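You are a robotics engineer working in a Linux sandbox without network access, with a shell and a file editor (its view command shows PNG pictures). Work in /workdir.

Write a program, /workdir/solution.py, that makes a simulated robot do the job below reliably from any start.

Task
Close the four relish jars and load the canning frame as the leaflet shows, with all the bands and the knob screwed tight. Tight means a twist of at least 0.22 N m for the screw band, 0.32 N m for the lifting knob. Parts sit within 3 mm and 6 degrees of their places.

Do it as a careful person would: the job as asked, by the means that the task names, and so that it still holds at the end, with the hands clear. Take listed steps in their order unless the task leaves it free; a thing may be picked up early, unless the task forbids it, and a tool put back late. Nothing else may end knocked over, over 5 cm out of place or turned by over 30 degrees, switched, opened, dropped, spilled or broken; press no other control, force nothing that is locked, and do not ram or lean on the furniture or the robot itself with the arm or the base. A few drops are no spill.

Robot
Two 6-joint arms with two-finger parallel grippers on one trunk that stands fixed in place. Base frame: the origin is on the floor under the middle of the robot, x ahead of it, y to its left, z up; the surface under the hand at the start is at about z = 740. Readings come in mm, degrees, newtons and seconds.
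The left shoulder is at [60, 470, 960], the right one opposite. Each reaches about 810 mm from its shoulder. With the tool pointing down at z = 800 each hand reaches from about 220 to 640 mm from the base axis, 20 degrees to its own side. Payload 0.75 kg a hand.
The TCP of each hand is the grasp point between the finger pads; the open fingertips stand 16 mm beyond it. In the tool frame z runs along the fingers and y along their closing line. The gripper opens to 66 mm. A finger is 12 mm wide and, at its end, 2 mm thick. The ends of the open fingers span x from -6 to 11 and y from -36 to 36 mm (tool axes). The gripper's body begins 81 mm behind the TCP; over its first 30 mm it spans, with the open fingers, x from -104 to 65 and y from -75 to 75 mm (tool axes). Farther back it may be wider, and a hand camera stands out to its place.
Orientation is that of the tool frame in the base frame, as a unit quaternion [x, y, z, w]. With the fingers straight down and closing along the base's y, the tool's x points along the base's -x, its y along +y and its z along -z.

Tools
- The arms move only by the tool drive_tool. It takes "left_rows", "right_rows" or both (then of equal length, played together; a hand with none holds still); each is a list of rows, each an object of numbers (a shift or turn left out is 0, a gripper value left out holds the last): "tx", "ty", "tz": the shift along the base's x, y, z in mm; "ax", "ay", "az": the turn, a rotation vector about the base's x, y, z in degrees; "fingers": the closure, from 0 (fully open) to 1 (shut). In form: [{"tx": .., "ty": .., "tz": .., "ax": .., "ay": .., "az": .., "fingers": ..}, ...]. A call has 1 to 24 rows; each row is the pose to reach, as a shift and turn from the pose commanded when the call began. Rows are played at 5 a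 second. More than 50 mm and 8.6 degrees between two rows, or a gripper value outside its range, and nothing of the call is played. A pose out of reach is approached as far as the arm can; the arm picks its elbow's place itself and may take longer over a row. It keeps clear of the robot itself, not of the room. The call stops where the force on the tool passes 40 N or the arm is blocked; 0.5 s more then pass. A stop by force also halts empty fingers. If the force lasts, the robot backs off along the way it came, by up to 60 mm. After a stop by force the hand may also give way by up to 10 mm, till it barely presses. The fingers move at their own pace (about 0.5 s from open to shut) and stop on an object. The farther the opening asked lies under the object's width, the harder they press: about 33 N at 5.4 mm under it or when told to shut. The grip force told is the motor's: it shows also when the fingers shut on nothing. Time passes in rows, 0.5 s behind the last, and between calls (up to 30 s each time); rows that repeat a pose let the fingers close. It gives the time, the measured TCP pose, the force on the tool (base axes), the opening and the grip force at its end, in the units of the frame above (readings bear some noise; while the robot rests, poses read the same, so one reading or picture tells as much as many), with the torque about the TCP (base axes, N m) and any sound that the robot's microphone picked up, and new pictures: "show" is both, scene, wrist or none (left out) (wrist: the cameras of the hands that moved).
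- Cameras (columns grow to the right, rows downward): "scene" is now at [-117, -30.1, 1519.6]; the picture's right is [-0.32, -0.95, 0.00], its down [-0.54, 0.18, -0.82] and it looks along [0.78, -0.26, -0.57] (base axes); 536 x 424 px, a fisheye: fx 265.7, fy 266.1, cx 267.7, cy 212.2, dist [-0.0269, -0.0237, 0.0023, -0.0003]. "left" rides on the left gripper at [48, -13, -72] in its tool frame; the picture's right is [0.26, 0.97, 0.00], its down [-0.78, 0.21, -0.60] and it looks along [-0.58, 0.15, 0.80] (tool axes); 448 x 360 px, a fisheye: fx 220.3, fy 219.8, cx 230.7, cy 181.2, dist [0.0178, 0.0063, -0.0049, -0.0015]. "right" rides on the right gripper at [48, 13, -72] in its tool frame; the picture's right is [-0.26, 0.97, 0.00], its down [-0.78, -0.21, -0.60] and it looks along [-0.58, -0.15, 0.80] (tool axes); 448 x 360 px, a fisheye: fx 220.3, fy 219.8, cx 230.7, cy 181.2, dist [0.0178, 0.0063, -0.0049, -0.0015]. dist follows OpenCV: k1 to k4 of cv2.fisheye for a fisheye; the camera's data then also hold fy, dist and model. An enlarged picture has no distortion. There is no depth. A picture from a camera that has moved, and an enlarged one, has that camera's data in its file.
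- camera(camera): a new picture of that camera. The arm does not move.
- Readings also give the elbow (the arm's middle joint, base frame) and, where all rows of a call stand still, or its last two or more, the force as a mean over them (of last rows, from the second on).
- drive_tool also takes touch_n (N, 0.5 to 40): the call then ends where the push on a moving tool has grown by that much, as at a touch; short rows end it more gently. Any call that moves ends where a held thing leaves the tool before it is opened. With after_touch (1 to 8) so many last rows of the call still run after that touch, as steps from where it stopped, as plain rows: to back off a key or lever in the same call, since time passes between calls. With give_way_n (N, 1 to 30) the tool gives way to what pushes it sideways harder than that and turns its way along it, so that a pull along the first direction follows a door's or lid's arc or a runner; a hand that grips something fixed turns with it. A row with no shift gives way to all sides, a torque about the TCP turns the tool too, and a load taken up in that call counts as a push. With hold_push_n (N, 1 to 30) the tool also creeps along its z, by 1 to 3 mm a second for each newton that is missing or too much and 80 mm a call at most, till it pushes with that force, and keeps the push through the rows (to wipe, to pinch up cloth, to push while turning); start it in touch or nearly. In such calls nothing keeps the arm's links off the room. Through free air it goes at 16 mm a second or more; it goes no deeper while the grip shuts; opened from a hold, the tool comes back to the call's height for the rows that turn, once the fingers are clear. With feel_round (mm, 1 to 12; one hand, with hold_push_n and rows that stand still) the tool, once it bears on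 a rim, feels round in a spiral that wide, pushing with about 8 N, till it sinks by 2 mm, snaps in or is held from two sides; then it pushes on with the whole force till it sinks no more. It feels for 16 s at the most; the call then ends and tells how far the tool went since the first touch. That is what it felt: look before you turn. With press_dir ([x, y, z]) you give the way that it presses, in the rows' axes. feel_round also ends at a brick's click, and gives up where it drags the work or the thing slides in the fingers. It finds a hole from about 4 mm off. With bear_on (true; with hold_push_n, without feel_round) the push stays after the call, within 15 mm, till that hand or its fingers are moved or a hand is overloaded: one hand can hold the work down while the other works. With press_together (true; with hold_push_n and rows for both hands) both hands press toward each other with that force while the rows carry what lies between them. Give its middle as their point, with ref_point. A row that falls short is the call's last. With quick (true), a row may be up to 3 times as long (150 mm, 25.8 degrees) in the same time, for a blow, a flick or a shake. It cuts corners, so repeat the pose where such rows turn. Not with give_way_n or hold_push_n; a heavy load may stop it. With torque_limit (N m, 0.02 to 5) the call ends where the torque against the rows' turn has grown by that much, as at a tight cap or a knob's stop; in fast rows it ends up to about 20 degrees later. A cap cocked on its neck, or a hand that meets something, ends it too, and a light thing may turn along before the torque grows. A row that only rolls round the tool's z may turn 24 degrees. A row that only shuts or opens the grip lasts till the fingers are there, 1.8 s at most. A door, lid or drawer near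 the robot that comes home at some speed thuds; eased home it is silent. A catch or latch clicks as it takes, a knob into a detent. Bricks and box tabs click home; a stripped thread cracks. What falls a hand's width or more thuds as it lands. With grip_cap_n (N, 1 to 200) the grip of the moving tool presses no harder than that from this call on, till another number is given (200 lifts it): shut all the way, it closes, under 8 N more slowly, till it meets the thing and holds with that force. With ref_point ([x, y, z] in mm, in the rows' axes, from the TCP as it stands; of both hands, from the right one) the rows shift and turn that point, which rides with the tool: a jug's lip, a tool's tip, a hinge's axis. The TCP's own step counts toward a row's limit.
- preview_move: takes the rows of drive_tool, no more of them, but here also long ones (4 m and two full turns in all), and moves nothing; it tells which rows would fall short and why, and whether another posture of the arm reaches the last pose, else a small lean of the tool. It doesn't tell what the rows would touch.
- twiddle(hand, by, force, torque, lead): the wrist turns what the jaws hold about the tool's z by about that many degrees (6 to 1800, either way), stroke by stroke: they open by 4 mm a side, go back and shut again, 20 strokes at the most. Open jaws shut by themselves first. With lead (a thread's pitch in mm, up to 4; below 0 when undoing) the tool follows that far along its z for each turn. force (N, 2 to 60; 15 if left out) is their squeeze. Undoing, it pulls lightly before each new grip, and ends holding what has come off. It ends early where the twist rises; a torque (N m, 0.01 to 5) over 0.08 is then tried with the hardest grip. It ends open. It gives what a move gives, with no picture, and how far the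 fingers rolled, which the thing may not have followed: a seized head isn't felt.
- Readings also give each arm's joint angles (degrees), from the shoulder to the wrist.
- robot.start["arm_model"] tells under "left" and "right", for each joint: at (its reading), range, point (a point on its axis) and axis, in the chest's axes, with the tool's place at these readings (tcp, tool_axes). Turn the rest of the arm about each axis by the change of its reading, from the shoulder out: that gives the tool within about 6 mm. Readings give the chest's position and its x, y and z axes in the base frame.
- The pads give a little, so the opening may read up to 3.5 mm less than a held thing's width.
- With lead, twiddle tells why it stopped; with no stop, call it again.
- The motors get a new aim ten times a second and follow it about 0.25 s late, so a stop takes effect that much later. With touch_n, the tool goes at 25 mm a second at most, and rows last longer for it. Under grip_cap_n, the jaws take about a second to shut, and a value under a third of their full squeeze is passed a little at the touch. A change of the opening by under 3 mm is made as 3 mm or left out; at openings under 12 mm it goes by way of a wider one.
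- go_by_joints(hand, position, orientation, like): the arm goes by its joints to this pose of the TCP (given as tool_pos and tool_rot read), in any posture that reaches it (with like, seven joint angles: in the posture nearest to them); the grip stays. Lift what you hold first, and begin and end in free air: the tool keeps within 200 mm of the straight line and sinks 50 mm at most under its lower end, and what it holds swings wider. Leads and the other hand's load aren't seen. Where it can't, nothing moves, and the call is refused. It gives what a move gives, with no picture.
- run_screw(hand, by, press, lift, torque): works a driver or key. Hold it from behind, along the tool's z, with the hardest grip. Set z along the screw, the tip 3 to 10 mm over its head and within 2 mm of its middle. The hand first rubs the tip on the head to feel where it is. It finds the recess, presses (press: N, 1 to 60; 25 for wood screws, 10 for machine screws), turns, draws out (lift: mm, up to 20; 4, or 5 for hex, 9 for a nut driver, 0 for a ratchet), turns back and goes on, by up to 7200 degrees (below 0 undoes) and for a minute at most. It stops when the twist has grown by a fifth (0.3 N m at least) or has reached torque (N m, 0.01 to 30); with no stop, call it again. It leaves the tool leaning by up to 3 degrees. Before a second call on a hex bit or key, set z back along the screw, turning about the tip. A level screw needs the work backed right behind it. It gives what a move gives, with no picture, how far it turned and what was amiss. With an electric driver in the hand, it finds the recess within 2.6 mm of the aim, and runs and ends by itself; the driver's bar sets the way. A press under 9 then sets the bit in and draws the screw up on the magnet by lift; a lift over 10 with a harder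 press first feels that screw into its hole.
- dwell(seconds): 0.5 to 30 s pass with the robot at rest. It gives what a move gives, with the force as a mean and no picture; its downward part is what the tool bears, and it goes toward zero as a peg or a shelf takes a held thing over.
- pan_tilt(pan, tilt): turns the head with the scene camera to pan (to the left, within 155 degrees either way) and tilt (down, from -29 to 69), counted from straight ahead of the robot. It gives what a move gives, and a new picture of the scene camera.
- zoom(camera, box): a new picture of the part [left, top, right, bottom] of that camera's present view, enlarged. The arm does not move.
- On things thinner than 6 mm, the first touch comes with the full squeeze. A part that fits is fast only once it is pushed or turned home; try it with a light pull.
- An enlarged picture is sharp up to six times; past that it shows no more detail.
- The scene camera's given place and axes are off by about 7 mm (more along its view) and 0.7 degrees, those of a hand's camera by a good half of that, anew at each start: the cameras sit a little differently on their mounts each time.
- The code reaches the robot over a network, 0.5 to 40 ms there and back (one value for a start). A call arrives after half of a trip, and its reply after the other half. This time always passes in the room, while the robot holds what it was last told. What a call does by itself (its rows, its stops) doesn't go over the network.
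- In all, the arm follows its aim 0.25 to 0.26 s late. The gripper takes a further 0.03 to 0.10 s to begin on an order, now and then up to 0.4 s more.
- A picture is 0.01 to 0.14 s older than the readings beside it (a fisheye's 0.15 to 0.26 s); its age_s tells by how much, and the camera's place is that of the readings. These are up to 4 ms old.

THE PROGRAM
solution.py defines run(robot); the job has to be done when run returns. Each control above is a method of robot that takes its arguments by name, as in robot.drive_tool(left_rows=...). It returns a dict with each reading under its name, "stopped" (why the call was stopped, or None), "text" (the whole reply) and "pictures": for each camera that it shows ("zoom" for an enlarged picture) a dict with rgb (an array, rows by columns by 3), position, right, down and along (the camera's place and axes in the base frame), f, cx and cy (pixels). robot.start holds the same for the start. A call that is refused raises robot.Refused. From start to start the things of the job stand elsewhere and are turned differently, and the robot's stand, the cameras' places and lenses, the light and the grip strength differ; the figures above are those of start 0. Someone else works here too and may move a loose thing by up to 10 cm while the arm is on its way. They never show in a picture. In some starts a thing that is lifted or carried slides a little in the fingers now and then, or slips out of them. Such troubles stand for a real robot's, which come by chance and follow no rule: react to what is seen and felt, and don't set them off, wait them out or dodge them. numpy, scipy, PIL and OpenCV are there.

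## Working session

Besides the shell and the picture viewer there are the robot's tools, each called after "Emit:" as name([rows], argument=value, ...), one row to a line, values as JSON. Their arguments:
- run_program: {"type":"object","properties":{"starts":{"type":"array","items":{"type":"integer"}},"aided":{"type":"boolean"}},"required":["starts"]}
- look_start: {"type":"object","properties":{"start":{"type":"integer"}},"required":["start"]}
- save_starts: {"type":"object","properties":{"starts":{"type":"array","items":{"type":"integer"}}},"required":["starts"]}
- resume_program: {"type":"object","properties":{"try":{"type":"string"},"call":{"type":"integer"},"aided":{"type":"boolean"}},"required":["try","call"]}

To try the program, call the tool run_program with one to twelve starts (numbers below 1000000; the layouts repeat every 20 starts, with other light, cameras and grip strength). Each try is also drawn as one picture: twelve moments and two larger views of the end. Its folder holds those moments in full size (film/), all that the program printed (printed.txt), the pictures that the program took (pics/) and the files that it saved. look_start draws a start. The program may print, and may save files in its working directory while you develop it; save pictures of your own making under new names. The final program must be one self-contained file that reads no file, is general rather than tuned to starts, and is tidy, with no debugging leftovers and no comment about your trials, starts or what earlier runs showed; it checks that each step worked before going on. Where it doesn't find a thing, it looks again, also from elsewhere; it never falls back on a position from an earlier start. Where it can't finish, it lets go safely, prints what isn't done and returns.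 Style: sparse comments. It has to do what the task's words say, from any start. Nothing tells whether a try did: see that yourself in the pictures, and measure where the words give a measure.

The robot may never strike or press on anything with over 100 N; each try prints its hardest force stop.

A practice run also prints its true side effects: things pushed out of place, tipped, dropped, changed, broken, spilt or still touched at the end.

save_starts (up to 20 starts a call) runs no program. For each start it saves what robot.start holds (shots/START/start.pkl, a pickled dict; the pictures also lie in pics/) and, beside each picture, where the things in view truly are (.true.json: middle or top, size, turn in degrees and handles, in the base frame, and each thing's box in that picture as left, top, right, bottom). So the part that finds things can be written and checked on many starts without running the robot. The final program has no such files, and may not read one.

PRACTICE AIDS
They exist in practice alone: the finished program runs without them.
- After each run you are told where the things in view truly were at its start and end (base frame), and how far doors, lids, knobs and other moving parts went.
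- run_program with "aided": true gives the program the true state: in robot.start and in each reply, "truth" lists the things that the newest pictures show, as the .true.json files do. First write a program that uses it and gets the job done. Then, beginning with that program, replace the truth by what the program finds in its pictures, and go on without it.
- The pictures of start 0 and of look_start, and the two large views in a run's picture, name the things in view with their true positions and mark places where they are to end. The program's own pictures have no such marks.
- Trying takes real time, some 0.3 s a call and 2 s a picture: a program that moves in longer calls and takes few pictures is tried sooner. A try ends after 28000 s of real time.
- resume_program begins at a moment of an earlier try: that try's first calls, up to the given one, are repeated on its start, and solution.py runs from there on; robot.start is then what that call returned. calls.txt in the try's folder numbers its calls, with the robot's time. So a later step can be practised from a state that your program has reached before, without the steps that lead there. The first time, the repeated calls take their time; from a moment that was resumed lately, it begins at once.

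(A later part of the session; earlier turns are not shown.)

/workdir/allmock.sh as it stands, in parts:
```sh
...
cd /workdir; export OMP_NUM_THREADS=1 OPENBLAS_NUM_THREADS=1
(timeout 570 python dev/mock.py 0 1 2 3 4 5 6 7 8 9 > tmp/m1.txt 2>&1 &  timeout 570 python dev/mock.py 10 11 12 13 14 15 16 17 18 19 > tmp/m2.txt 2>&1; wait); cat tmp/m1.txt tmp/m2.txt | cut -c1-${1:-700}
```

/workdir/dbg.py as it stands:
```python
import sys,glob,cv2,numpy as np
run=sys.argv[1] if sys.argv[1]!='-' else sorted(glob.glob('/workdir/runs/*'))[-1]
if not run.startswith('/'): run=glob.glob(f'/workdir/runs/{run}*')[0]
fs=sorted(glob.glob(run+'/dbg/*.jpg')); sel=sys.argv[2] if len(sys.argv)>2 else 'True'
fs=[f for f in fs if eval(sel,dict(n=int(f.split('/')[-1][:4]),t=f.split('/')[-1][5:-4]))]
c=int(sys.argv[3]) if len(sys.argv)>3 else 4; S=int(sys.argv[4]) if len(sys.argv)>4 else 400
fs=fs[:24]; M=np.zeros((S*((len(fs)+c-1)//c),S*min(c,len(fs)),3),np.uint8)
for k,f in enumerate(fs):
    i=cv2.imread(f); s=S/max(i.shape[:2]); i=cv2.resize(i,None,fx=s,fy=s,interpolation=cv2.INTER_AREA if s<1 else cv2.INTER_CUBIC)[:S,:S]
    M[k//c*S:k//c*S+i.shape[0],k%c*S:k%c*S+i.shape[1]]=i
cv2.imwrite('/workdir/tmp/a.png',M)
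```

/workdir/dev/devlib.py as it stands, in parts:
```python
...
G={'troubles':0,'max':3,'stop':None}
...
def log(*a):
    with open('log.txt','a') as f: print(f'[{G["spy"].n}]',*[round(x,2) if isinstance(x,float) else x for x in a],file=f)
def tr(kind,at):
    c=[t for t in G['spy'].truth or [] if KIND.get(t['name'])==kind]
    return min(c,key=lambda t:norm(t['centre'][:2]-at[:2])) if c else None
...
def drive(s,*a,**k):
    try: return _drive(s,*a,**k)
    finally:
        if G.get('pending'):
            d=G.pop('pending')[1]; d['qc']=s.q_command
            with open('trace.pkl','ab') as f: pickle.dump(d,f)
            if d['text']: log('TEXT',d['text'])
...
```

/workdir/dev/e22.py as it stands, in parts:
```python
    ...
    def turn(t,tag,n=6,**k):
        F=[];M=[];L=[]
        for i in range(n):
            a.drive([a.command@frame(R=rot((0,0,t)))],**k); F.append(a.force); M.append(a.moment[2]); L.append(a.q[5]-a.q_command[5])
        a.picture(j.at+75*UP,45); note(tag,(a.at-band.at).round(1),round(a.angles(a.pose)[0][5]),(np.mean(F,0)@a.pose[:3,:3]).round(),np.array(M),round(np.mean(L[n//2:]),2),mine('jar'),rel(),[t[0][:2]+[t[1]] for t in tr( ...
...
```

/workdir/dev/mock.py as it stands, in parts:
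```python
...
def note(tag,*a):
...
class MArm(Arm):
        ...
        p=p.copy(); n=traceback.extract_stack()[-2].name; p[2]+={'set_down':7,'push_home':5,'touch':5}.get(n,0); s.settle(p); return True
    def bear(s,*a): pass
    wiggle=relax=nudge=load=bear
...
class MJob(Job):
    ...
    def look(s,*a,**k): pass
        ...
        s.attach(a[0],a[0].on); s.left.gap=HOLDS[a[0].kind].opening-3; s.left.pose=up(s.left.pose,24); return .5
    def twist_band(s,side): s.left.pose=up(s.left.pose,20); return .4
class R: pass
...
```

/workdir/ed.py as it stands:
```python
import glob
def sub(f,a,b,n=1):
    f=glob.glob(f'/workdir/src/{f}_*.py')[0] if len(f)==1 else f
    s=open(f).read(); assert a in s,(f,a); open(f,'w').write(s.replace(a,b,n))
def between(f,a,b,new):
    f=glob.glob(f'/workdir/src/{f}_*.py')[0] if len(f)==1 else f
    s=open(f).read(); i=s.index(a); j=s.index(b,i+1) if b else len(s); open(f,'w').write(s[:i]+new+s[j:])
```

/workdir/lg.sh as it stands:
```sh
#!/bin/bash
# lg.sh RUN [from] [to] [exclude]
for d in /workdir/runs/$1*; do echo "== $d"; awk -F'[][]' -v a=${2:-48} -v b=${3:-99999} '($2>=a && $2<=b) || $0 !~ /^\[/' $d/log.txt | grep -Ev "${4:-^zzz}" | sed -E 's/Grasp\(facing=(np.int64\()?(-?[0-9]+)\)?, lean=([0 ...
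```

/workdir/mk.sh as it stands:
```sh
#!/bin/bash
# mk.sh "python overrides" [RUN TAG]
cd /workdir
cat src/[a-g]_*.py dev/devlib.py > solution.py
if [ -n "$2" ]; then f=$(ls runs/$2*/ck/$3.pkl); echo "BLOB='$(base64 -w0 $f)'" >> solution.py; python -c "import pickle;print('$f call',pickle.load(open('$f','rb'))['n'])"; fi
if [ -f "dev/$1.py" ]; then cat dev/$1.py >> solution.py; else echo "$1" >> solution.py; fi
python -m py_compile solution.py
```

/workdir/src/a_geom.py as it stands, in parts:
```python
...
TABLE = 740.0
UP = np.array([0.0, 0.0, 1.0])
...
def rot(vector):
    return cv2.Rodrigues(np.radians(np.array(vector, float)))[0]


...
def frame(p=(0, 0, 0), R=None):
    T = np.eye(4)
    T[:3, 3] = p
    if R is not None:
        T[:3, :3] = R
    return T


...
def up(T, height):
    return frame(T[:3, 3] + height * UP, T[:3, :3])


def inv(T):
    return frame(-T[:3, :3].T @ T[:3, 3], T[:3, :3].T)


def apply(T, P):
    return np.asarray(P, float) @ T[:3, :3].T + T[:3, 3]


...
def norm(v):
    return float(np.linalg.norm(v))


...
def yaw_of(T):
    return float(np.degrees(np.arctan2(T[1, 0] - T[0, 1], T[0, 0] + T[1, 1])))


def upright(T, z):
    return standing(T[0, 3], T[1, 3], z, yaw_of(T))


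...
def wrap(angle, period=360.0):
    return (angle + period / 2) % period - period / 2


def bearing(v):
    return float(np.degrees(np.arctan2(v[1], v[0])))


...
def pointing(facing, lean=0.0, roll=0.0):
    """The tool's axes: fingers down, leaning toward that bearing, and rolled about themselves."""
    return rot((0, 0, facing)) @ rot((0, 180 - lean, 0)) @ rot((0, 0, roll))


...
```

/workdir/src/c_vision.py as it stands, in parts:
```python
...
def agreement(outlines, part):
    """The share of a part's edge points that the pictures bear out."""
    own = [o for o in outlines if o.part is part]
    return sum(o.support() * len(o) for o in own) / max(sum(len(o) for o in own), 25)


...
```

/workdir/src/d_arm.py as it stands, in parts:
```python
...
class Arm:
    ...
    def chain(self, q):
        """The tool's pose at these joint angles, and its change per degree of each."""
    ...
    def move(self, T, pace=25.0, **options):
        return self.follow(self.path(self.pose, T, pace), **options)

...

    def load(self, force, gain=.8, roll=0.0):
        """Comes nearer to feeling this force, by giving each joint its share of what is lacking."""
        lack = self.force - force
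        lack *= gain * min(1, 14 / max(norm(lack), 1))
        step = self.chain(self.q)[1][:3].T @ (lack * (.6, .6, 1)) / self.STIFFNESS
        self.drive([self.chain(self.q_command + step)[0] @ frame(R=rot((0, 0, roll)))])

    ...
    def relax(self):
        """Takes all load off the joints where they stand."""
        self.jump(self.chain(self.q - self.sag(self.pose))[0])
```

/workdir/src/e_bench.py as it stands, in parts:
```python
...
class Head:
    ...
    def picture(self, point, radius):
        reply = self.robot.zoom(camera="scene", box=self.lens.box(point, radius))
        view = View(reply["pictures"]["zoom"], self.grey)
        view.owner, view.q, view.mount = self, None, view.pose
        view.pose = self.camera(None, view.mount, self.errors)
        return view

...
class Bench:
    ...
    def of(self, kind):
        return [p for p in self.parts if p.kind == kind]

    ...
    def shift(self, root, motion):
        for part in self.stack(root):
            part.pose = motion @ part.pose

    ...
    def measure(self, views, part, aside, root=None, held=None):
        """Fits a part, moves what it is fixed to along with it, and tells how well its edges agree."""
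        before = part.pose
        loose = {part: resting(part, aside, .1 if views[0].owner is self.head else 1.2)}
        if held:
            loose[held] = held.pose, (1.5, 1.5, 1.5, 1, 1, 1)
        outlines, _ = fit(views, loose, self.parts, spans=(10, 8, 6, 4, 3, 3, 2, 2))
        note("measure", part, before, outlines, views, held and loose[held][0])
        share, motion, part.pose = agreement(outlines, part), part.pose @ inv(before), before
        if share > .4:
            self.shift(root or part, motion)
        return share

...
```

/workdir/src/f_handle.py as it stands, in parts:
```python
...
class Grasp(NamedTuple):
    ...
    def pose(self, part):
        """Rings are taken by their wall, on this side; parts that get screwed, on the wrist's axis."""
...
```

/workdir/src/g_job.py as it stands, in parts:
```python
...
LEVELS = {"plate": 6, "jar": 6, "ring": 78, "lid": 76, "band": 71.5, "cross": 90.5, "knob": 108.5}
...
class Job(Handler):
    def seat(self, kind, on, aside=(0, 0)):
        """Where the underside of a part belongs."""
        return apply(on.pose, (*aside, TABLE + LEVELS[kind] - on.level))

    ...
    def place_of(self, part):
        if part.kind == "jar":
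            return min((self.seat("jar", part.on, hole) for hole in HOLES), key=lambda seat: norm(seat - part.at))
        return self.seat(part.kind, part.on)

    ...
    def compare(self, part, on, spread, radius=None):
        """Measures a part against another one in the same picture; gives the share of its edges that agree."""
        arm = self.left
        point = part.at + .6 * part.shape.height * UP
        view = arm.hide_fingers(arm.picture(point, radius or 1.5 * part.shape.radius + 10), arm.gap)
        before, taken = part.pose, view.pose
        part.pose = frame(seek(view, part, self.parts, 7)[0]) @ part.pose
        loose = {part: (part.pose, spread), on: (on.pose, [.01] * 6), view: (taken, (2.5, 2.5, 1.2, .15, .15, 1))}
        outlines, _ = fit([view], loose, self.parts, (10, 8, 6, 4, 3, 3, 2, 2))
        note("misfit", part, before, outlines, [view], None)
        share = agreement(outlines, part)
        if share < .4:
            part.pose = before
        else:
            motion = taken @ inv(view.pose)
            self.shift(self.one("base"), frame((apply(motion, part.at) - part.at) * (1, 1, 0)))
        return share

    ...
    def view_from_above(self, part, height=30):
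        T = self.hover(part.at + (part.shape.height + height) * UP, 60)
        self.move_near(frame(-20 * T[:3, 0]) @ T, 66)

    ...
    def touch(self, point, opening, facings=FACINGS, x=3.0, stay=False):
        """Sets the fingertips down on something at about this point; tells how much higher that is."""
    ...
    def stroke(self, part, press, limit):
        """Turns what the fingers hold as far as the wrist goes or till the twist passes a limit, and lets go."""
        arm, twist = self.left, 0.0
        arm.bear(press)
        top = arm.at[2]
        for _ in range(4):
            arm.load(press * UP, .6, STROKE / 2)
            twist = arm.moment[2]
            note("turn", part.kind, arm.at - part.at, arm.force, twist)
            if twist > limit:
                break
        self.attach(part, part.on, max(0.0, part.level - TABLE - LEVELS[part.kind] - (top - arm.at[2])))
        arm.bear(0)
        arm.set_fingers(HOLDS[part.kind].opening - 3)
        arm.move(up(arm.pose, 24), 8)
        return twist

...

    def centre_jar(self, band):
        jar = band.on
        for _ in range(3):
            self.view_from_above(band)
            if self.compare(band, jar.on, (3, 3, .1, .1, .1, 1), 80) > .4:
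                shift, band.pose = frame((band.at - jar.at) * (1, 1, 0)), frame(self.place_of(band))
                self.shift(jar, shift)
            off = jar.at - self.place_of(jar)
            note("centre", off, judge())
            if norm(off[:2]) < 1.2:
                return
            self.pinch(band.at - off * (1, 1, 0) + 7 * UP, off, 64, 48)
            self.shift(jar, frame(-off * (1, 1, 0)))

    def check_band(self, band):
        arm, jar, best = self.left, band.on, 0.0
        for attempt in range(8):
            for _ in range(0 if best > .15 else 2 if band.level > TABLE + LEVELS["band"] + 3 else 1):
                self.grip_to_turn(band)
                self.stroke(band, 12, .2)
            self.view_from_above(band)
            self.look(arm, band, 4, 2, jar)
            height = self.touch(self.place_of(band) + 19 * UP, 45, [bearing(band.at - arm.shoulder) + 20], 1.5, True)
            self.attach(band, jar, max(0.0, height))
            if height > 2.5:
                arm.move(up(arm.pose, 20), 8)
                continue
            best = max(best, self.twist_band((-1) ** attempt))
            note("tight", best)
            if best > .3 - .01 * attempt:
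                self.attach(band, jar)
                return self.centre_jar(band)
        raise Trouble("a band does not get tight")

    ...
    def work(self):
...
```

Emit:
resume_program(try="050_start2", call=805, aided=true)

```text
start 2: the program ran to its end; ended at 1370 s after 356 calls; force stops 0; side effects: none; picture: runs/052_start2/film.png
truly, at the start (base frame, mm): canning frame base middle [556.0, -20.0, 799.0], turned -95.0 degrees; jar spacer plate middle [578.0, 177.0, 765.0], turned -83.0 degrees; corn relish jar middle [726.0, 340.0, 778.0], turned 140.0 degrees; sealing ring middle [430.0, 224.0, 742.0], turned -100.0 degrees; jar lid middle [406.0, -493.0, 746.0], turned -99.0 degrees; corn relish jar middle [494.0, 443.0, 778.0], turned 149.0 degrees; sealing ring middle [425.0, 87.0, 750.0], turned -90.0 degrees; jar lid middle [526.0, -505.0, 746.0], turned 17.0 degrees; corn relish jar middle [603.0, 322.0, 778.0], turned -8.0 degrees; sealing ring middle [425.0, 9.0, 750.0], turned -90.0 degrees; jar lid middle [439.0, -377.0, 746.0], turned 67.0 degrees; corn relish jar middle [417.0, 334.0, 778.0], turned -170.0 degrees; sealing ring middle [423.0, -65.0, 750.0], turned -84.0 degrees; jar lid middle [490.0, -254.0, 746.0], turned 4.0 degrees; hold-down cross middle [630.0, -230.0, 749.0], turned -90.0 degrees; screw band middle [403.0, -171.0, 749.0], turned -19.0 degrees
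truly, at the end (base frame, mm): canning frame base middle [518.0, 337.0, 799.0], turned -97.0 degrees; jar spacer plate middle [518.0, 337.0, 771.0], turned 173.0 degrees; corn relish jar middle [553.0, 290.0, 784.0], turned 144.0 degrees; sealing ring middle [483.0, 382.0, 820.0], turned 128.0 degrees; jar lid middle [564.0, 373.0, 822.0], turned -69.0 degrees; corn relish jar middle [564.0, 373.0, 784.0], turned 146.0 degrees; sealing ring middle [471.0, 302.0, 820.0], turned 59.0 degrees; jar lid middle [554.0, 290.0, 822.0], turned 92.0 degrees; corn relish jar middle [471.0, 302.0, 784.0], turned 174.0 degrees; sealing ring middle [564.0, 372.0, 820.0], turned -108.0 degrees; jar lid middle [471.0, 302.0, 822.0], turned -114.0 degrees; corn relish jar middle [482.0, 382.0, 784.0], turned -10.0 degrees; sealing ring middle [553.0, 291.0, 820.0], turned 151.0 degrees; jar lid middle [483.0, 382.0, 822.0], turned -142.0 degrees; hold-down cross middle [630.0, -230.0, 749.0], turned -90.0 degrees; screw band middle [482.0, 382.0, 821.0], turned 97.0 degrees
last band2 real 716
```

```bash
cd /workdir && ./lg.sh 052 340 9999 ' m band| m lid'
```

```text
== /workdir/runs/052_start2
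[809] table left [-0.3 0.4 1.9] [-4.2 5. 8.9]
[816] table right [-0.9 -1.6 2.2] [-12.3 -4.5 18.2]
[816] fetch band [402.6 -166.9 740. ] right False G(30,15,0,0)
[818] m band 0.83 [-0.4 -0.5 0.3 0. ] err [0.3 3.6 0.8]
[820] m band 0.81 [0.4 -0.1 -0.4 -0. ] err [0.6 3.5 0.3]
[826] at grasp band G(30,15,0,0) [1.3 0.8 0.2] [-1.6 -0.6 0.7]
[829] grip band 0.93 [2. 1. 1. 0.] err [2.2 3.7 0.4] tilt 1/0 [5.2 -0.1 21.1]
[834] set down band [1.4 1. 0. ] [-2.3 -3.3 5.2]
[837] fetch band [493.3 -13.8 740. ] left True G(-45,20,0,0)
[842] m band 0.76 [0.4 -0.1 -0.5 0.1] err [1.9 9. 0. ]
[844] m band 0.87 [0.6 -0.1 0. 0. ] err [2.5 8.9 0. ]
[852] at grasp band G(-45,20,0,0) [-0.1 -0.5 0.3] [-4.9 4.5 1.2]
[855] grip band 0.98 [0.3 0.4 0.6 0. ] err [2. 9.3 -0.2] tilt 1/1 [7.2 0.5 21. ]
[858] m lid 0.86 [-0.2 0.2 1.1 -0.2] err [0.8 8.5 1.1] | held 0.83 [1. 0.2 0.5] err [1.7 8.3 1.7] tilt 1/1
[860] m lid 0.84 [0.8 0.2 -1. -0. ] err [1.5 8.7 0.1] | held 0.86 [-0.3 0.1 -0.6] err [1.5 8.1 1.5] tilt 1/2
[871] peck band [0. 0.] [-1. -0.2 9.3] [0. -0.7 2. ]
[874] band down [0.9 0. 5.9] [-3.5 0.2 10.3]
[880] m band 0.72 [-1.5 -0.1 -0.2 1.1] err [0.6 7.2 1.3]
[892] regrip band [0. 0.4 -0.9] 51.5 -0.24
[895] turn band [1. 0.8 4.8] [-1.7 1.6 3.9] 0.05
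[896] turn band [-0.7 0.4 3.7] [-1.8 0.1 9.5] 0.06
[897] turn band [-0.4 1.5 3. ] [0.4 1.7 12.1] 0.06
[898] turn band [-1.6 2.2 1.7] [-1. 0.6 11.7] 0.05
[904] m band 0.77 [0.2 0.1 0.4 -2.4] err [0.8 7.4 1.5]
[914] regrip band [0. 0. 0.2] 51.8 0.4
[916] turn band [0.2 1. 4.8] [2.3 -2.1 4. ] 0.05
[917] turn band [0.2 0.8 3.7] [1.6 0.4 10.2] 0.04
[918] turn band [-0.4 -0.1 2.7] [0.4 0.1 12.6] 0.09
[919] turn band [-0.7 0.2 2.4] [-1.6 1.2 11.6] 0.09
[925] m band 0.61 [0.2 0.7 0.3 0. ] err [1. 8.1 0.3]
[937] touch [1.2 -0.1 0.1] [0.9 0.7 15.8]
[938] twist [-0.1 0. -0.1] [1.4 -1.1 22.9] 0.01
[939] twist [0.1 0.1 -0.2] [2.5 0.4 33.1] -0.01
[940] twist [0.3 -0.3 -0.2] [-0.4 4.9 32. ] -0.03
[941] twist [0.4 -0.4 -0.3] [-0.5 5.8 32.8] -0.02
[942] twist [1.4 -1.7 -0.3] [0.8 5.2 35. ] 0.11
[943] twist [1.1 -2.8 -0.3] [-4.9 5. 29.6] 0.15
[944] twist [0.4 -3.4 -0. ] [-1.9 5.9 31.3] 0.08
[945] twist [0.1 -3.8 -0.1] [-1.6 6.8 35.2] 0.21
[946] twist [-0.2 -3.9 -0.3] [1.4 7. 38. ] 0.26
[947] twist [-1.5 -3.8 -0.1] [-2.4 6.8 32.4] 0.21
[948] twist [-2.5 -3.6 -0.2] [-2.9 6.7 34.5] 0.2
[949] twist [-3.7 -3.6 -0.3] [-0.2 8.8 34.6] 0.18
[950] twist [-5.2 -3.5 -0. ] [-0.6 7.3 32.5] 0.21
[951] twist [-6.4 -3.5 -0. ] [0.1 7.4 34.2] 0.27
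[952] twist [-7.4 -2.9 0.2] [0.9 7.6 32.1] 0.27
[953] twist [-8.6 -2.2 -0.2] [-0.1 7.2 35.7] 0.34
[956] tight 0.31
[958] misfit band 0.80 [3.1 -4. -0. -0. ] err [1. 8.1 -0. ]
[958] centre [1.2 -1.5 0.8] jars/base 1.3 1.3 1.7 2.4 | jars/plate 0.4 1.8 1.8 1.8 | plate 1.0 z771.0 t0 y0 | ring 1.0/z820.0/t0 1.0/z820.0/t0 1.0/z820.0/t0 1.0/z820.0/t0 | lid 1.0/z822.0/t0
[975] pinch [0.8 -0.3 -0.4] 52.1
[979] misfit band 0.82 [-0.1 -0.1 -0. 0. ] err [0.7 7.7 0.4]
[979] centre [0.7 -0.2 0.8] jars/base 1.3 1.3 1.7 1.0 | jars/plate 0.4 1.8 1.8 0.8 | plate 1.0 z771.0 t0 y0 | ring 1.0/z820.0/t0 1.0/z820.0/t0 1.0/z820.0/t0 0.0/z820.0/t0 | lid 1.0/z822.0/t0
[979] CHECKPOINT band1 clock 1165.5 real 323
[979] JUDGE jars/base 1.3 1.3 1.7 1.0 | jars/plate 0.4 1.8 1.8 0.8 | plate 1.0 z771.0 t0 y0 | ring 1.0/z820.0/t0 1.0/z820.0/t0 1.0/z820.0/t0 0.0/z820.0/t0 | lid 1.0/z822.0/t0 0.0/z822.0/t0 0
[979] fetch band [584.5 -339. 740. ] right False G(15,15,0,0)
[984] m band 0.80 [-1.4 0.5 2.2 -0. ] 
[986] m band 0.81 [-0.2 -0.4 -0.6 0. ] 
[991] at grasp band G(15,15,0,0) [1.4 -0.1 -0.3] [0.3 -0.5 1.4]
[994] grip band 0.91 [0.9 0.1 -0.3 0. ] [6.4 -0.1 21.5]
[1001] set down band [1.2 2.3 0.2] [-3.6 -3.5 4.9]
[1007] fetch band [491.5 -15. 740. ] left True G(-45,20,0,0)
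[1012] m band 0.82 [0.6 -0.2 -1.1 -0. ] 
[1014] m band 0.86 [0.2 0.5 -1.1 0.4] 
[1020] at grasp band G(-45,20,0,0) [-0.2 0.7 -0.3] [-5.1 5. 0.8]
[1023] grip band 0.96 [2.3 -1. 3.1 0. ] [3.1 0.9 19.2]
[1025] m lid 0.92 [0.1 -0.3 -0.1 -0.1] err [1. 8.6 -0.1] | held 0.74 [0. -0.3 0.4] err [21.2 -83.4 62. ]
[1027] m lid 0.96 [0.6 0. 0.5 -0. ] err [1.6 8.6 0.4] | held 0.81 [-0.3 0. 0.2] err [-7.1 -71.9 30.2] tilt 1/0
[1038] peck band [0. 0.] [-0.1 0.6 10.9] [-0.3 0. 1.2]
[1041] band down [1.4 -0.2 5.6] [-3.4 1.4 11.1]
[1047] m band 0.72 [-0.2 -0.5 0.1 2. ] err [-7.9 -74.5 5.8]
[1056] regrip band [0.7 -0.3 -0.1] 51.5 0.15
[1063] turn band [0.6 -0.4 5. ] [-2.8 1. 4.5] 0.02
[1064] turn band [0.2 0.2 4. ] [3.4 -0.6 11.3] 0.06
[1065] turn band [-0.1 0.4 3.1] [1.6 -0.1 11.8] 0.03
[1066] turn band [-0.4 0.1 2. ] [0.8 -0.9 16.1] 0.01
[1073] m band 0.76 [-0.1 -0.1 0.9 3.3] err [-8. -74.7 2.9]
[1085] regrip band [0.1 0.2 0.2] 52.4 0.86
[1088] turn band [0.2 -0.7 4.7] [0. 0.4 4.1] 0.07
[1089] turn band [0.1 -0.9 3.8] [-0.7 1.2 8.8] 0.1
[1090] turn band [-0.5 1.9 3. ] [-0.1 0.6 12.9] 0.11
[1091] turn band [-0.6 1.8 2.2] [2.2 -1. 10.7] 0.11
[1096] m band 0.60 [0.1 0. 1.6 0. ] err [-8.9 -72.6 1.6]
[1104] touch [0.5 -0.2 -2.3] [-1.6 0.4 11.8]
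[1105] twist [0.6 0.1 -0.2] [1.1 -1. 25.1] -0.04
[1106] twist [0.6 0.2 -0.2] [2.3 -0.9 29.6] -0.04
[1107] twist [0.9 0.3 -0.1] [-3. 5.7 34.5] -0.07
[1108] twist [0.9 -0.1 -0.1] [-0.7 5.1 34.8] 0.01
[1109] twist [0.4 -1.6 0.3] [0.5 6.1 32.5] 0.06
[1110] twist [0.6 -2.1 0.2] [-0.4 5.9 31.2] 0.19
[1111] twist [0.4 -2.4 0.1] [-2.6 6.8 33.8] 0.24
[1112] twist [-0.8 -2.4 -0. ] [-1.2 6.6 33.8] 0.21
[1113] twist [-2.5 -2.7 -0. ] [-0.6 7.4 36.4] 0.27
[1114] twist [-3.8 -2.5 0.2] [-1.3 9. 34.8] 0.28
[1115] twist [-5.7 -2.1 0.3] [-0.8 5.9 28.5] 0.15
[1116] twist [-6.9 -1.8 0.2] [3. 5.6 32.1] 0.16
[1117] twist [-8. -1.6 0.4] [0.1 8.6 31.8] 0.18
[1120] tight 0.28
[1122] m band 0.62 [-0.5 -0.7 1.3 0. ] err [-7.4 -75.3 1.3]
[1130] touch [0.2 0.3 -3.8] [-2.1 0.2 14.1]
[1131] twist [-0.1 0.1 -0. ] [2.3 1. 20.8] 0.04
[1132] twist [0. 0.3 -0.1] [1.8 0.5 32.9] 0.03
[1133] twist [-0.2 0.4 -0.1] [2.6 -5.6 31. ] 0.08
[1134] twist [-0. 0.4 -0.1] [1.8 -4.6 34.3] 0.12
[1135] twist [0.6 1.6 0.4] [-0.9 -5.5 32.7] 0.22
[1136] twist [1.2 2.8 0.3] [-1.5 -6.1 31.8] 0.19
[1137] twist [2. 3.5 0.4] [1.1 -6.9 32.7] 0.24
[1138] twist [2.7 3.4 0.5] [-0.1 -7.4 33.3] 0.32
[1139] twist [3. 3.3 0.6] [1.6 -8.7 31.2] 0.3
[1143] tight 0.31
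[1145] misfit band 0.96 [-0.4 3.5 -0. -0. ] err [-7.8 -71.8 -0. ]
[1145] centre [1.2 1.6 4.4] jars/base 1.5 0.4 1.8 0.8 | jars/plate 1.5 0.4 1.8 0.8 | plate 0.0 z771.0 t0 y0 | ring 1.0/z820.0/t0 1.0/z820.0/t0 0.0/z820.0/t0 1.0/z820.0/t0 | lid 1.0/z822.0/t0
[1157] pinch [-0.4 -0. 0.3] 52.6
[1161] misfit band 0.70 [-0.8 0.8 -0. -0. ] err [-9.6 -72.5 3.8]
[1161] centre [-0.3 0.4 4.4] jars/base 1.5 0.4 1.5 0.8 | jars/plate 1.5 0.4 1.5 0.8 | plate 0.0 z771.0 t0 y0 | ring 1.0/z820.0/t0 1.0/z820.0/t0 0.0/z820.0/t0 1.0/z820.0/t0 | lid 1.0/z822.0/t
[1161] CHECKPOINT band2 clock 1369.9 real 716
[1161] JUDGE jars/base 1.5 0.4 1.5 0.8 | jars/plate 1.5 0.4 1.5 0.8 | plate 0.0 z771.0 t0 y0 | ring 1.0/z820.0/t0 1.0/z820.0/t0 0.0/z820.0/t0 1.0/z820.0/t0 | lid 1.0/z822.0/t0 0.0/z822.0/t0 
[1161] CHECKPOINT end clock 1369.9 real 716
[1161] JUDGE jars/base 1.5 0.4 1.5 0.8 | jars/plate 1.5 0.4 1.5 0.8 | plate 0.0 z771.0 t0 y0 | ring 1.0/z820.0/t0 1.0/z820.0/t0 0.0/z820.0/t0 1.0/z820.0/t0 | lid 1.0/z822.0/t0 0.0/z822.0/t0 
```

```bash
cd /workdir && python - <<'E'
from ed import *
between('d','    def load(self','    def bear(','''    def load(self, force, gain=.8, roll=0.0, level=0.0):
        """Comes nearer to feeling this force, by giving each joint its share of what is lacking.

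        With level, the hand also gives way to tipping moments, so that both fingertips bear alike."""
        lack = self.force - force
        lack *= gain * min(1, 14 / max(norm(lack), 1))
        tipping = (self.moment * 1e3 - np.cross(self.at - self.pose[:3, 3], self.force)) * (1, 1, 0)
        step = self.chain(self.q)[1].T @ np.r_[lack * (.6, .6, 1), level * np.radians(tipping)] / self.STIFFNESS
        self.drive([self.chain(self.q_command + step)[0] @ frame(R=rot((0, 0, roll)))])

    @property
    def twist(self):
        """The torque against a clockwise turn."""
        return float(-self.moment @ self.reading[:3, 2])

''')
sub('e','''        share, motion, part.pose = agreement(outlines, part), part.pose @ inv(before), before
        if share > .4:
            self.shift(root or part, motion)''','''        share = agreement(outlines, part)
        found = part.pose if part.kind == "ring" and not part.on else upright(part.pose, before[2, 3])
        part.pose = before
        if share > .4:
            self.shift(root or part, found @ inv(before))''')
E
cat > dev/x1.py <<'E'
def go(job):
    arm=job.left
    for p in job.parts:
        if p.kind!='rails' and not(p.kind=='ring' and not p.on): p.pose=upright(p.pose,p.level)
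    bands=[b for b in job.of('band') if b.on]
    for v,(L,dirn,hold,level) in enumerate([(0,1,0,.5),(7,1,1,.5),(-10,1,1,.5),(8,0,1,.5),(7,1,0,.5),(7,1,1,0)]):
        band=bands[v%2]; jar=band.on
        job.view_from_above(band); job.look(arm,band,4,2,jar); y0=tr('jar',jar.at)['yaw']; c0=tr('jar',jar.at)['centre']; b0=tr('base',jar.at)['centre']
        h=job.touch(job.place_of(band)+19*UP,45,[bearing(band.at-arm.shoulder)+20],1.5,True)
        start=arm.at; r0=yaw_of(frame(R=arm.pose[:3,:3]@pointing(0).T)); out=[]
        for k in range(16):
            ax=arm.pose[:3,dirn]; other=arm.pose[:3,1-dirn]
            arm.load(33*UP+L*ax*(k>1)+hold*(k>2)*other*(arm.force@other),.6,3.5*(k>4),level)
            R=arm.pose[:3,:3]; cor=np.cross(band.at-apply(arm.pose,(0,0,16)),arm.force)[2]/1e3
            if k>2 and k%1==0: out.append(f"{k} d{((arm.at-start)@R)[:2]} F{(arm.force@R)} M{(arm.moment@R*10)[:2]} tw {arm.twist:.2f} {arm.twist-cor:.2f} r{wrap(yaw_of(frame(R=R@pointing(0).T))-r0):.0f}")
        arm.bear(1); arm.move(up(arm.pose,20),8); arm.picture()
        log('VAR',L,dirn,hold,level,'h',h,'jar turned',wrap(tr('jar',jar.at)['yaw']-y0),np.array(tr('jar',jar.at)['centre'])-c0,np.array(tr('base',jar.at)['centre'])-b0); log('\n'.join(out))
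E
./mk.sh x1 052_start2 band2
```

```text
runs/052_start2/ck/band2.pkl call 1161
```

Emit:
resume_program(try="052_start2", call=1161, aided=true)

```text
start 2: the program ran to its end; ended at 1429 s after 75 calls; force stops 1, the hardest at 40 N; side effects: none; picture: runs/053_start2/film.png
truly, at the start (base frame, mm): canning frame base middle [556.0, -20.0, 799.0], turned -95.0 degrees; jar spacer plate middle [578.0, 177.0, 765.0], turned -83.0 degrees; corn relish jar middle [726.0, 340.0, 778.0], turned 140.0 degrees; sealing ring middle [430.0, 224.0, 742.0], turned -100.0 degrees; jar lid middle [406.0, -493.0, 746.0], turned -99.0 degrees; corn relish jar middle [494.0, 443.0, 778.0], turned 149.0 degrees; sealing ring middle [425.0, 87.0, 750.0], turned -90.0 degrees; jar lid middle [526.0, -505.0, 746.0], turned 17.0 degrees; corn relish jar middle [603.0, 322.0, 778.0], turned -8.0 degrees; sealing ring middle [425.0, 9.0, 750.0], turned -90.0 degrees; jar lid middle [439.0, -377.0, 746.0], turned 67.0 degrees; corn relish jar middle [417.0, 334.0, 778.0], turned -170.0 degrees; sealing ring middle [423.0, -65.0, 750.0], turned -84.0 degrees; jar lid middle [490.0, -254.0, 746.0], turned 4.0 degrees; hold-down cross middle [630.0, -230.0, 749.0], turned -90.0 degrees; screw band middle [403.0, -171.0, 749.0], turned -19.0 degrees
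truly, at the end (base frame, mm): canning frame base middle [517.0, 337.0, 799.0], turned -97.0 degrees; jar spacer plate middle [517.0, 336.0, 771.0], turned 173.0 degrees; corn relish jar middle [553.0, 290.0, 784.0], turned 144.0 degrees; jar lid middle [564.0, 372.0, 822.0], turned -70.0 degrees; corn relish jar middle [564.0, 372.0, 784.0], turned 146.0 degrees; jar lid middle [553.0, 290.0, 822.0], turned 92.0 degrees; corn relish jar middle [469.0, 299.0, 784.0], turned 138.0 degrees; sealing ring middle [564.0, 372.0, 820.0], turned -108.0 degrees; jar lid middle [469.0, 300.0, 822.0], turned -151.0 degrees; corn relish jar middle [481.0, 381.0, 784.0], turned -46.0 degrees; sealing ring middle [553.0, 290.0, 820.0], turned 150.0 degrees; jar lid middle [481.0, 381.0, 822.0], turned -180.0 degrees; hold-down cross middle [630.0, -230.0, 749.0], turned -90.0 degrees; screw band middle [481.0, 381.0, 821.0], turned 59.0 degrees; screw band middle [469.0, 299.0, 821.0], turned -3.0 degrees; screw band middle [682.0, -349.0, 749.0], turned -107.0 degrees
~~~~^^^^^^^^^^
  File "solution.py", line 706, in drive
    raise Trouble(reply["stopped"] or "a pose is out of reach")
<run_path>.Trouble: stopped in row 1 (left hand): the force on the tool passed its limit at 40 N (the readings are from after the stop); the commanded pose is now the measured one

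last None real 193
```

```bash
cd /workdir && ./lg.sh 053 340 9999 'measure|touch|JUDGE'
```

```text
== /workdir/runs/053_start2
[1192] VAR 0 1 0 0.5 h 0.67 jar turned -36.0 [-2. -1. 0.] [0. 0. 0.]
[1192] 3 d[0. 0.3] F[-1.7 -0.9 -30.3] M[-1.7 2.6] tw 0.16 0.16 r-0
4 d[0. 0.3] F[-1.2 -0.8 -32.3] M[0.2 1.3] tw -0.00 -0.00 r-0
5 d[0.2 0.2] F[-2.5 -1.1 -34.2] M[-1.7 2.8] tw 0.26 0.26 r-3
6 d[0.3 0. ] F[-1. -0.1 -34. ] M[-1.8 2.3] tw 0.26 0.26 r-6
7 d[0.4 -0.1] F[1.5 -1.3 -33. ] M[0.1 1. ] tw 0.27 0.27 r-9
8 d[1. -0.6] F[-0.3 0.6 -30.7] M[-1.1 0.4] tw 0.24 0.24 r-13
9 d[1.3 -0.6] F[-1.8 -0.8 -34.3] M[0.6 0.7] tw 0.29 0.29 r-16
10 d[1.5 -0.9] F[-0.7 -0.6 -32.4] M[1.6 0.4] tw 0.31 0.31 r-20
11 d[1.4 -1.3] F[-2.1 0.5 -33.3] M[0.4 2.2] tw 0.24 0.24 r-23
12 d[1.3 -1.6] F[-1.7 -0.3 -34.8] M[-0.2 2.2] tw 0.23 0.23 r-27
13 d[1.4 -2. ] F[0. -0.2 -31.8] M[-0.9 0.5] tw 0.21 0.21 r-31
14 d[1.5 -2.3] F[1. -0.4 -31.1] M[1.2 0.4] tw 0.27 0.27 r-34
15 d[1.5 -2.5] F[-2.4 -0.2 -33.3] M[-0.9 1. ] tw 0.24 0.24 r-38
[1224] VAR 7 1 1 0.5 h 0.31 jar turned -36.0 [-2. -3. 0.] [-1. 0. 0.]
[1224] 3 d[0.1 0.1] F[-4.2 3.2 -32. ] M[-4.2 0.7] tw 0.01 0.02 r0
4 d[0.2 -0. ] F[-4.8 5.4 -32.6] M[-5.1 0.1] tw -0.03 -0.02 r0
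5 d[0.8 -1.7] F[-5.3 2.3 -35.2] M[-6.2 1.3] tw 0.18 0.19 r-3
6 d[1.4 -1.9] F[-4.3 4.3 -33.6] M[-5.4 0.2] tw 0.21 0.22 r-6
7 d[2.2 -2.2] F[-2.6 7.4 -30.2] M[-4.4 0.1] tw 0.22 0.22 r-10
8 d[2.3 -2.6] F[-3.3 6. -32.3] M[-2.3 0.9] tw 0.35 0.35 r-13
9 d[2.1 -2.6] F[-4.1 7.7 -31.1] M[-1.2 -0.5] tw 0.39 0.40 r-16
10 d[1.9 -2.5] F[-4.8 5.4 -31.6] M[1.4 0.9] tw 0.36 0.37 r-20
11 d[1.6 -2.7] F[-6.7 9.6 -33.4] M[0.3 0.6] tw 0.41 0.42 r-23
12 d[1.4 -2.8] F[-5.6 8.6 -32.3] M[-1. -1.3] tw 0.31 0.33 r-27
13 d[1.5 -2.9] F[-6.7 7.3 -31.3] M[-0.2 -1.5] tw 0.34 0.36 r-30
14 d[1.4 -3.1] F[-8.4 6.9 -33.7] M[0.2 0.2] tw 0.24 0.25 r-34
15 d[1.2 -3.5] F[-7.5 9.1 -35.1] M[-1.1 1. ] tw 0.39 0.41 r-37
[1236] TEXT clock: 1429.2
left_tool_pos: [481.3, 382.5, 845.7]
left_tool_rot: [-0.081, 0.997, 0.01, 0.005]
left_wrist_force: [-1.8, -0.4, 3.7]
left_moment: [0.13, -0.03, 0.0]
left_finger_gap: 44.8
left_finger_for
[1236] Traceback (most recent call last):
 File "solution.py", line 1977, in run
 go(job)
 ~~^^^^^
 File "solution.py", line 2009, in go
 arm.load(33*UP+L*ax*(k>1)+hold*(k>2)*other*(arm.force@other),.6,3.5*(k>4),level)
 ~~~~~~~~^^^^^^^^^^^^^^^^^^^^^^^^^^^^^^^^^^^^^^^^^^^^^^^^^^^^^^^^^^^^^^^^^^^^^^^^
 File "solution.py", line 808, in load
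 self.drive([self.chain(self.q_command + step)[0] @ frame(R=rot((0, 0, roll)))])
 ~~~~~~~~~~^^^^^^^^^^^^^^^^^^^^^^^^^^^^^^^^^^^^^^^^^^^^^^^^^^^^^^^^^^^^^^^^^^^^^
 File "solution.py", line 1960, in drive
 try: return _drive(s,*a,**k)
 ~~~~~~^^^^^^^^^^
 File "solution.py", line 706, in drive
 raise Trouble(reply["stopped"] or "a pose is out of reach")

[1236] CHECKPOINT end clock 1429.2 real 193
```

```bash
cd /workdir
python - <<'E'
from ed import *
between('g','    def twist_band','    def centre_jar','''    def twist_band(self, band, side):
        """Turns the band by the fingertips on its top, pressing the jar down and against its hole so that it holds."""
        arm, twists = self.left, [0.0] * 3
        try:
            for k in range(20):
                x, y = arm.pose[:3, :2].T
                arm.load(31.5 * UP + (k > 1) * (7 * side * y + x * np.clip(arm.force @ x, -5, 5)), .6, 3.5 * (k > 3), .5)
                lever = (band.at - arm.at) / 1e3
                twists.append(arm.twist - max(0, np.cross(lever, arm.force)[2]))
                note("twist", lever * 1e3, arm.force, twists[-1])
                if np.mean(twists[-3:]) > .32 or norm(lever[:2]) > .008:
                    break
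        except Trouble:
            arm.relax()
        arm.bear(1)
        arm.move(up(arm.pose, 20), 8)
        return max(np.convolve(twists, np.ones(3) / 3))

''')
sub('g','self.twist_band((-1) ** attempt)','self.twist_band(band, (-1) ** attempt)')
sub('g','if best > .3 - .01 * attempt:','if best > max(.26, .3 - .01 * attempt):')
sub('g','''        return apply(on.pose, (*aside, TABLE + LEVELS[kind] - on.level))''','''        return apply(on.pose, (*aside, 0)) * (1, 1, 0) + (TABLE + LEVELS[kind]) * UP''')
sub('g','twist = arm.moment[2]','twist = arm.twist')
sub('dev/mock.py',"def twist_band(s,side)","def twist_band(s,band,side)")
E
cat > dev/x1.py <<'E'
G['stop']='cross1'; G['max']=2
def go(job):
    for p in job.parts:
        if p.kind!='rails' and not(p.kind=='ring' and not p.on): p.pose=upright(p.pose,p.level)
    job.work()
E
./mk.sh x1 052_start2 band2
```

```text
runs/052_start2/ck/band2.pkl call 1161
```

Emit:
resume_program(try="052_start2", call=1161, aided=true)

```text
start 2: the program ran to its end; ended at 1868 s after 417 calls; force stops 0; side effects: rack cross is still touched; picture: runs/054_start2/film.png
truly, at the start (base frame, mm): canning frame base middle [556.0, -20.0, 799.0], turned -95.0 degrees; jar spacer plate middle [578.0, 177.0, 765.0], turned -83.0 degrees; corn relish jar middle [726.0, 340.0, 778.0], turned 140.0 degrees; sealing ring middle [430.0, 224.0, 742.0], turned -100.0 degrees; jar lid middle [406.0, -493.0, 746.0], turned -99.0 degrees; corn relish jar middle [494.0, 443.0, 778.0], turned 149.0 degrees; sealing ring middle [425.0, 87.0, 750.0], turned -90.0 degrees; jar lid middle [526.0, -505.0, 746.0], turned 17.0 degrees; corn relish jar middle [603.0, 322.0, 778.0], turned -8.0 degrees; sealing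 ring middle [425.0, 9.0, 750.0], turned -90.0 degrees; jar lid middle [439.0, -377.0, 746.0], turned 67.0 degrees; corn relish jar middle [417.0, 334.0, 778.0], turned -170.0 degrees; sealing ring middle [423.0, -65.0, 750.0], turned -84.0 degrees; jar lid middle [490.0, -254.0, 746.0], turned 4.0 degrees; hold-down cross middle [630.0, -230.0, 749.0], turned -90.0 degrees; screw band middle [403.0, -171.0, 749.0], turned -19.0 degrees
truly, at the end (base frame, mm): canning frame base middle [517.0, 337.0, 799.0], turned -97.0 degrees; jar spacer plate middle [517.0, 336.0, 771.0], turned 173.0 degrees; corn relish jar middle [553.0, 290.0, 784.0], turned -70.0 degrees; jar lid middle [563.0, 371.0, 822.0], turned 83.0 degrees; corn relish jar middle [563.0, 371.0, 784.0], turned -60.0 degrees; jar lid middle [553.0, 290.0, 822.0], turned -121.0 degrees; corn relish jar middle [471.0, 302.0, 784.0], turned 174.0 degrees; sealing ring middle [563.0, 371.0, 820.0], turned 47.0 degrees; jar lid middle [471.0, 302.0, 822.0], turned -114.0 degrees; corn relish jar middle [482.0, 382.0, 784.0], turned -10.0 degrees; sealing ring middle [553.0, 290.0, 820.0], turned -64.0 degrees; jar lid middle [483.0, 382.0, 822.0], turned -142.0 degrees; hold-down cross middle [545.0, 333.0, 888.0], turned -8.0 degrees; screw band middle [482.0, 382.0, 821.0], turned 97.0 degrees; screw band middle [471.0, 302.0, 821.0], turned 35.0 degrees; screw band middle [563.0, 371.0, 821.0], turned 24.0 degrees
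1547 trouble the base is not where it was
1578 trouble the plate is not where it was
last band4 real 910
```

```bash
cd /workdir && ./lg.sh 054 340 9999 'measure band|measure lid|turn band|twist \[|at grasp|set down|JUDGE'; grep twist runs/054*/log.txt | awk '{printf "%s ", $NF}'
```

```text
== /workdir/runs/054_start2
[1161] fetch band [684.8 -347.4 740. ] right False G(15,20,0,0)
[1178] grip band 0.98 [1.2 -0.3 2.1 0. ] err [0.6 0.1 2.8] tilt 1/1 [4.5 -0.5 17.9]
[1188] fetch band [493.2 -13.7 740. ] left True G(-45,20,0,0)
[1204] grip band 0.98 [0.8 0.2 -0.1 0. ] err [2.5 9.4 -0.6] tilt 0/1 [6.8 0.7 21.5]
[1219] peck band [0. 0.] [-0.6 -0. 10.8] [-0.8 1.4 0.9]
[1220] band down [1.8 -1. 10. ] [-0.9 -0.6 6.9]
[1223] band down [1.7 -0.2 6. ] [0.8 -1. 7.7]
[1243] regrip band [-0.1 0.1 -0.5] 52.4 0.0
[1262] regrip band [-1.8 0.6 -2.1] 51.8 0.0
[1285] touch [0.8 0.4 0.8] [-3.4 0.8 12.2]
[1299] tight 0.32
[1301] misfit band 0.77 [-1.2 -3. 0. 0. ] err [-0.1 10.2 0. ]
[1301] centre [-1.3 -1.5 0. ] jars/base 1.5 3.2 1.5 0.8 | jars/plate 1.1 1.6 0.9 0.3 | plate 1.4 z771.0 t0 y-1 | ring 1.0/z820.0/t0 0.0/z820.0/t0 | lid 0.0/z822.0/t0 0.0/z822.0/t0 0.0/z822.0
[1313] pinch [-0.8 -0. -0.7] 51.8
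[1317] misfit band 0.77 [-0.1 -0.3 0. -0. ] err [0.5 9.2 0. ]
[1317] centre [-0.1 -0.3 0. ] jars/base 1.5 1.8 1.5 0.8 | jars/plate 1.1 0.3 0.9 0.3 | plate 1.4 z771.0 t0 y-1 | ring 1.0/z820.0/t0 0.0/z820.0/t0 | lid 0.0/z822.0/t0 0.0/z822.0/t0 0.0/z822.0
[1317] CHECKPOINT band3 clock 1557.0 real 356
[1317] fetch band [683.8 -439.2 740. ] right False G(0,20,0,0)
[1332] grip band 0.97 [0.9 -0.4 2.3 -0. ] [2.4 -0.4 18. ]
[1343] fetch band [493.3 -16.2 740. ] left True G(-45,25,0,0)
[1361] grip band 0.98 [1.3 -0.4 -0.1 0. ] [6.2 0.7 21.3]
[1372] peck band [0. 0.] [1.1 -1.3 15.9] [-0.5 -0.4 4.9]
[1383] peck band [1.4 0. ] [2.3 -0.4 16.5] [-2.8 -0.3 6.5]
[1392] peck band [0.7 1.2] [2. 0.6 17.1] [0.8 0.6 9.9]
[1400] peck band [-0.7 1.2] [0.3 0.3 17.3] [-0.8 1.4 7.8]
[1411] peck band [-1.4 0. ] [-3.2 0.4 5.8] [-0.2 0.3 2.6]
[1413] band down [0.1 -0.1 5.2] [-2.3 0.7 5. ]
[1427] regrip band [-0. -0.4 -0.5] 52.1 0.0
[1447] regrip band [-0.3 -0.1 -1.4] 52.4 0.0
[1467] touch [0.5 0. 0.7] [-4.4 2.3 12.6]
[1486] tight 0.33
[1488] misfit band 0.77 [-3.4 -1.5 -0. -0. ] err [-10.6 -73.2 -0. ]
[1488] centre [-1.4 -0.6 0. ] jars/base 2.9 1.7 0.8 1.0 | jars/plate 2.1 0.8 1.7 0.8 | plate 1.0 z771.0 t0 y0 | ring 0.0/z820.0/t0 0.0/z820.0/t0 | lid 0.0/z822.0/t0 0.0/z822.0/t0 0.0/z822.0/
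[1496] pinch [0.6 0.2 -2.9] 52.6
[1500] misfit band 0.78 [0.1 0.7 0. -0. ] err [-10. -72.1 0. ]
[1500] centre [0.1 0.7 0. ] jars/base 1.3 1.7 0.8 1.0 | jars/plate 0.4 0.8 1.7 0.8 | plate 1.0 z771.0 t0 y0 | ring 0.0/z820.0/t0 0.0/z820.0/t0 | lid 0.0/z822.0/t0 0.0/z822.0/t0 0.0/z822.0/t0
[1500] CHECKPOINT band4 clock 1766.6 real 804
[1500] fetch cross [634.3 -226.8 740. ] right False G(0,30,0,0)
[1505] m cross 0.92 [-1.4 0. 1.9 -0.4] err [1.7 1. 1.9] yaw -0.4
[1507] m cross 0.87 [3.2 -1.1 -1. 0.2] err [4.9 -0.2 -1. ] yaw -0.2
[1517] grip cross 0.67 [0.2 0.2 -0.4 0. ] err [2.5 1.4 1.6] tilt 2/0 yaw -0.2 [8.5 0.2 19.3]
[1528] fetch cross [527. 21.5 740. ] left True G(-30,25,0,0)
[1533] m cross 0.90 [-0.2 -0.2 -0.3 -0. ] err [3.2 8.8 -0.3] yaw 0.2
[1535] m cross 0.85 [1.8 -0.4 -2.1 -0. ] err [5. 8.4 -2.1] yaw 0.2
[1544] grip cross 0.55 [1.6 0.4 -2.2 -0.5] err [5.9 8. -1.6] tilt 1/0 yaw -0.6 [7.7 1.2 22.1]
[1546] m plate 0.45 [-0.7 0. 0.2 -0.4] err [5.6 9.5 0.2] yaw -0.0 | held 0.70 [0. 0.1 -0.3] err [5.4 9. -0.5] tilt 1/1 yaw 0.2
[1547] m base 0.16 [0.2 0. 0. 0. ] err [4.5 9.8 0. ] yaw -0.4 | held 0.72 [0.2 0.6 0.2] err [5.5 9.6 -0.2] tilt 0/1 yaw 0.3
[1547] TROUBLE the base is not where it was ['place_cross', 'bring', 'sight_post', 'look']
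[1562] stock [1, 4, 4, 1, 4, 1, 4, 1]
[1562] fetch cross [523.5 177.5 740. ] left True G(-15,0,0,0)
[1565] m cross 1.00 [0.5 0.2 -1.1 0. ] err [0.8 8.9 -1.1] yaw 0.1
[1567] m cross 0.90 [1. -0.2 0.9 0.1] err [1.8 8.7 0.9] yaw 0.2
[1576] grip cross 0.79 [0.1 1.2 -0.1 0. ] err [1.8 8.8 0.8] tilt 2/0 yaw 0.2 [3.8 1.2 20.5]
[1578] m plate 0.26 [0.4 0.2 -0.1 -0.4] err [-0.7 3.7 -0.1] yaw -0.1 | held 0.70 [-0.5 -0.3 0.4] err [0.4 8.2 2.5] tilt 1/2 yaw 0.4
[1578] TROUBLE the plate is not where it was ['place_cross', 'bring', 'sight_post', 'look_at_frame', 'look']
[1578] CHECKPOINT end clock 1868.3 real 910
-0.0 -0.04 -0.12 -0.05 0.02 0.24 0.31 0.24 0.35 0.32 0.31 -0.02 -0.03 -0.03 -0.01 0.05 0.16 0.2 0.38 0.26 0.31 0.29 0.25 0.23 0.4 0.36 
```

```bash
cd /workdir && ./lg.sh 054 1355 1372 'zzz' | tail -5;  python dbg.py 054 "1360<n<1368 or n in (1301,1535,1544,1546,1547,1578)" 3 560
```

```text
[1358] at grasp band G(-45,25,0,0) [-0.9 0.1 -0.5] [-1. 1. 1.3]
[1361] grip band 0.98 [1.3 -0.4 -0.1 0. ] [6.2 0.7 21.3]
[1363] m lid 0.87 [-0.3 -0.3 0.3 -0.2] err [1.3 8.8 0.3] | held 0.85 [0.2 0.3 0.1] err [11.6 -84.6 64. ] tilt 1/0
[1365] m lid 0.94 [0.5 -0.1 0.9 0.1] err [1.8 8.7 0.9] | held 0.84 [-0.1 -0.3 -0.1] err [-5.4 -70.6 29.6]
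[1372] peck band [0. 0.] [1.1 -1.3 15.9] [-0.5 -0.4 4.9]
```

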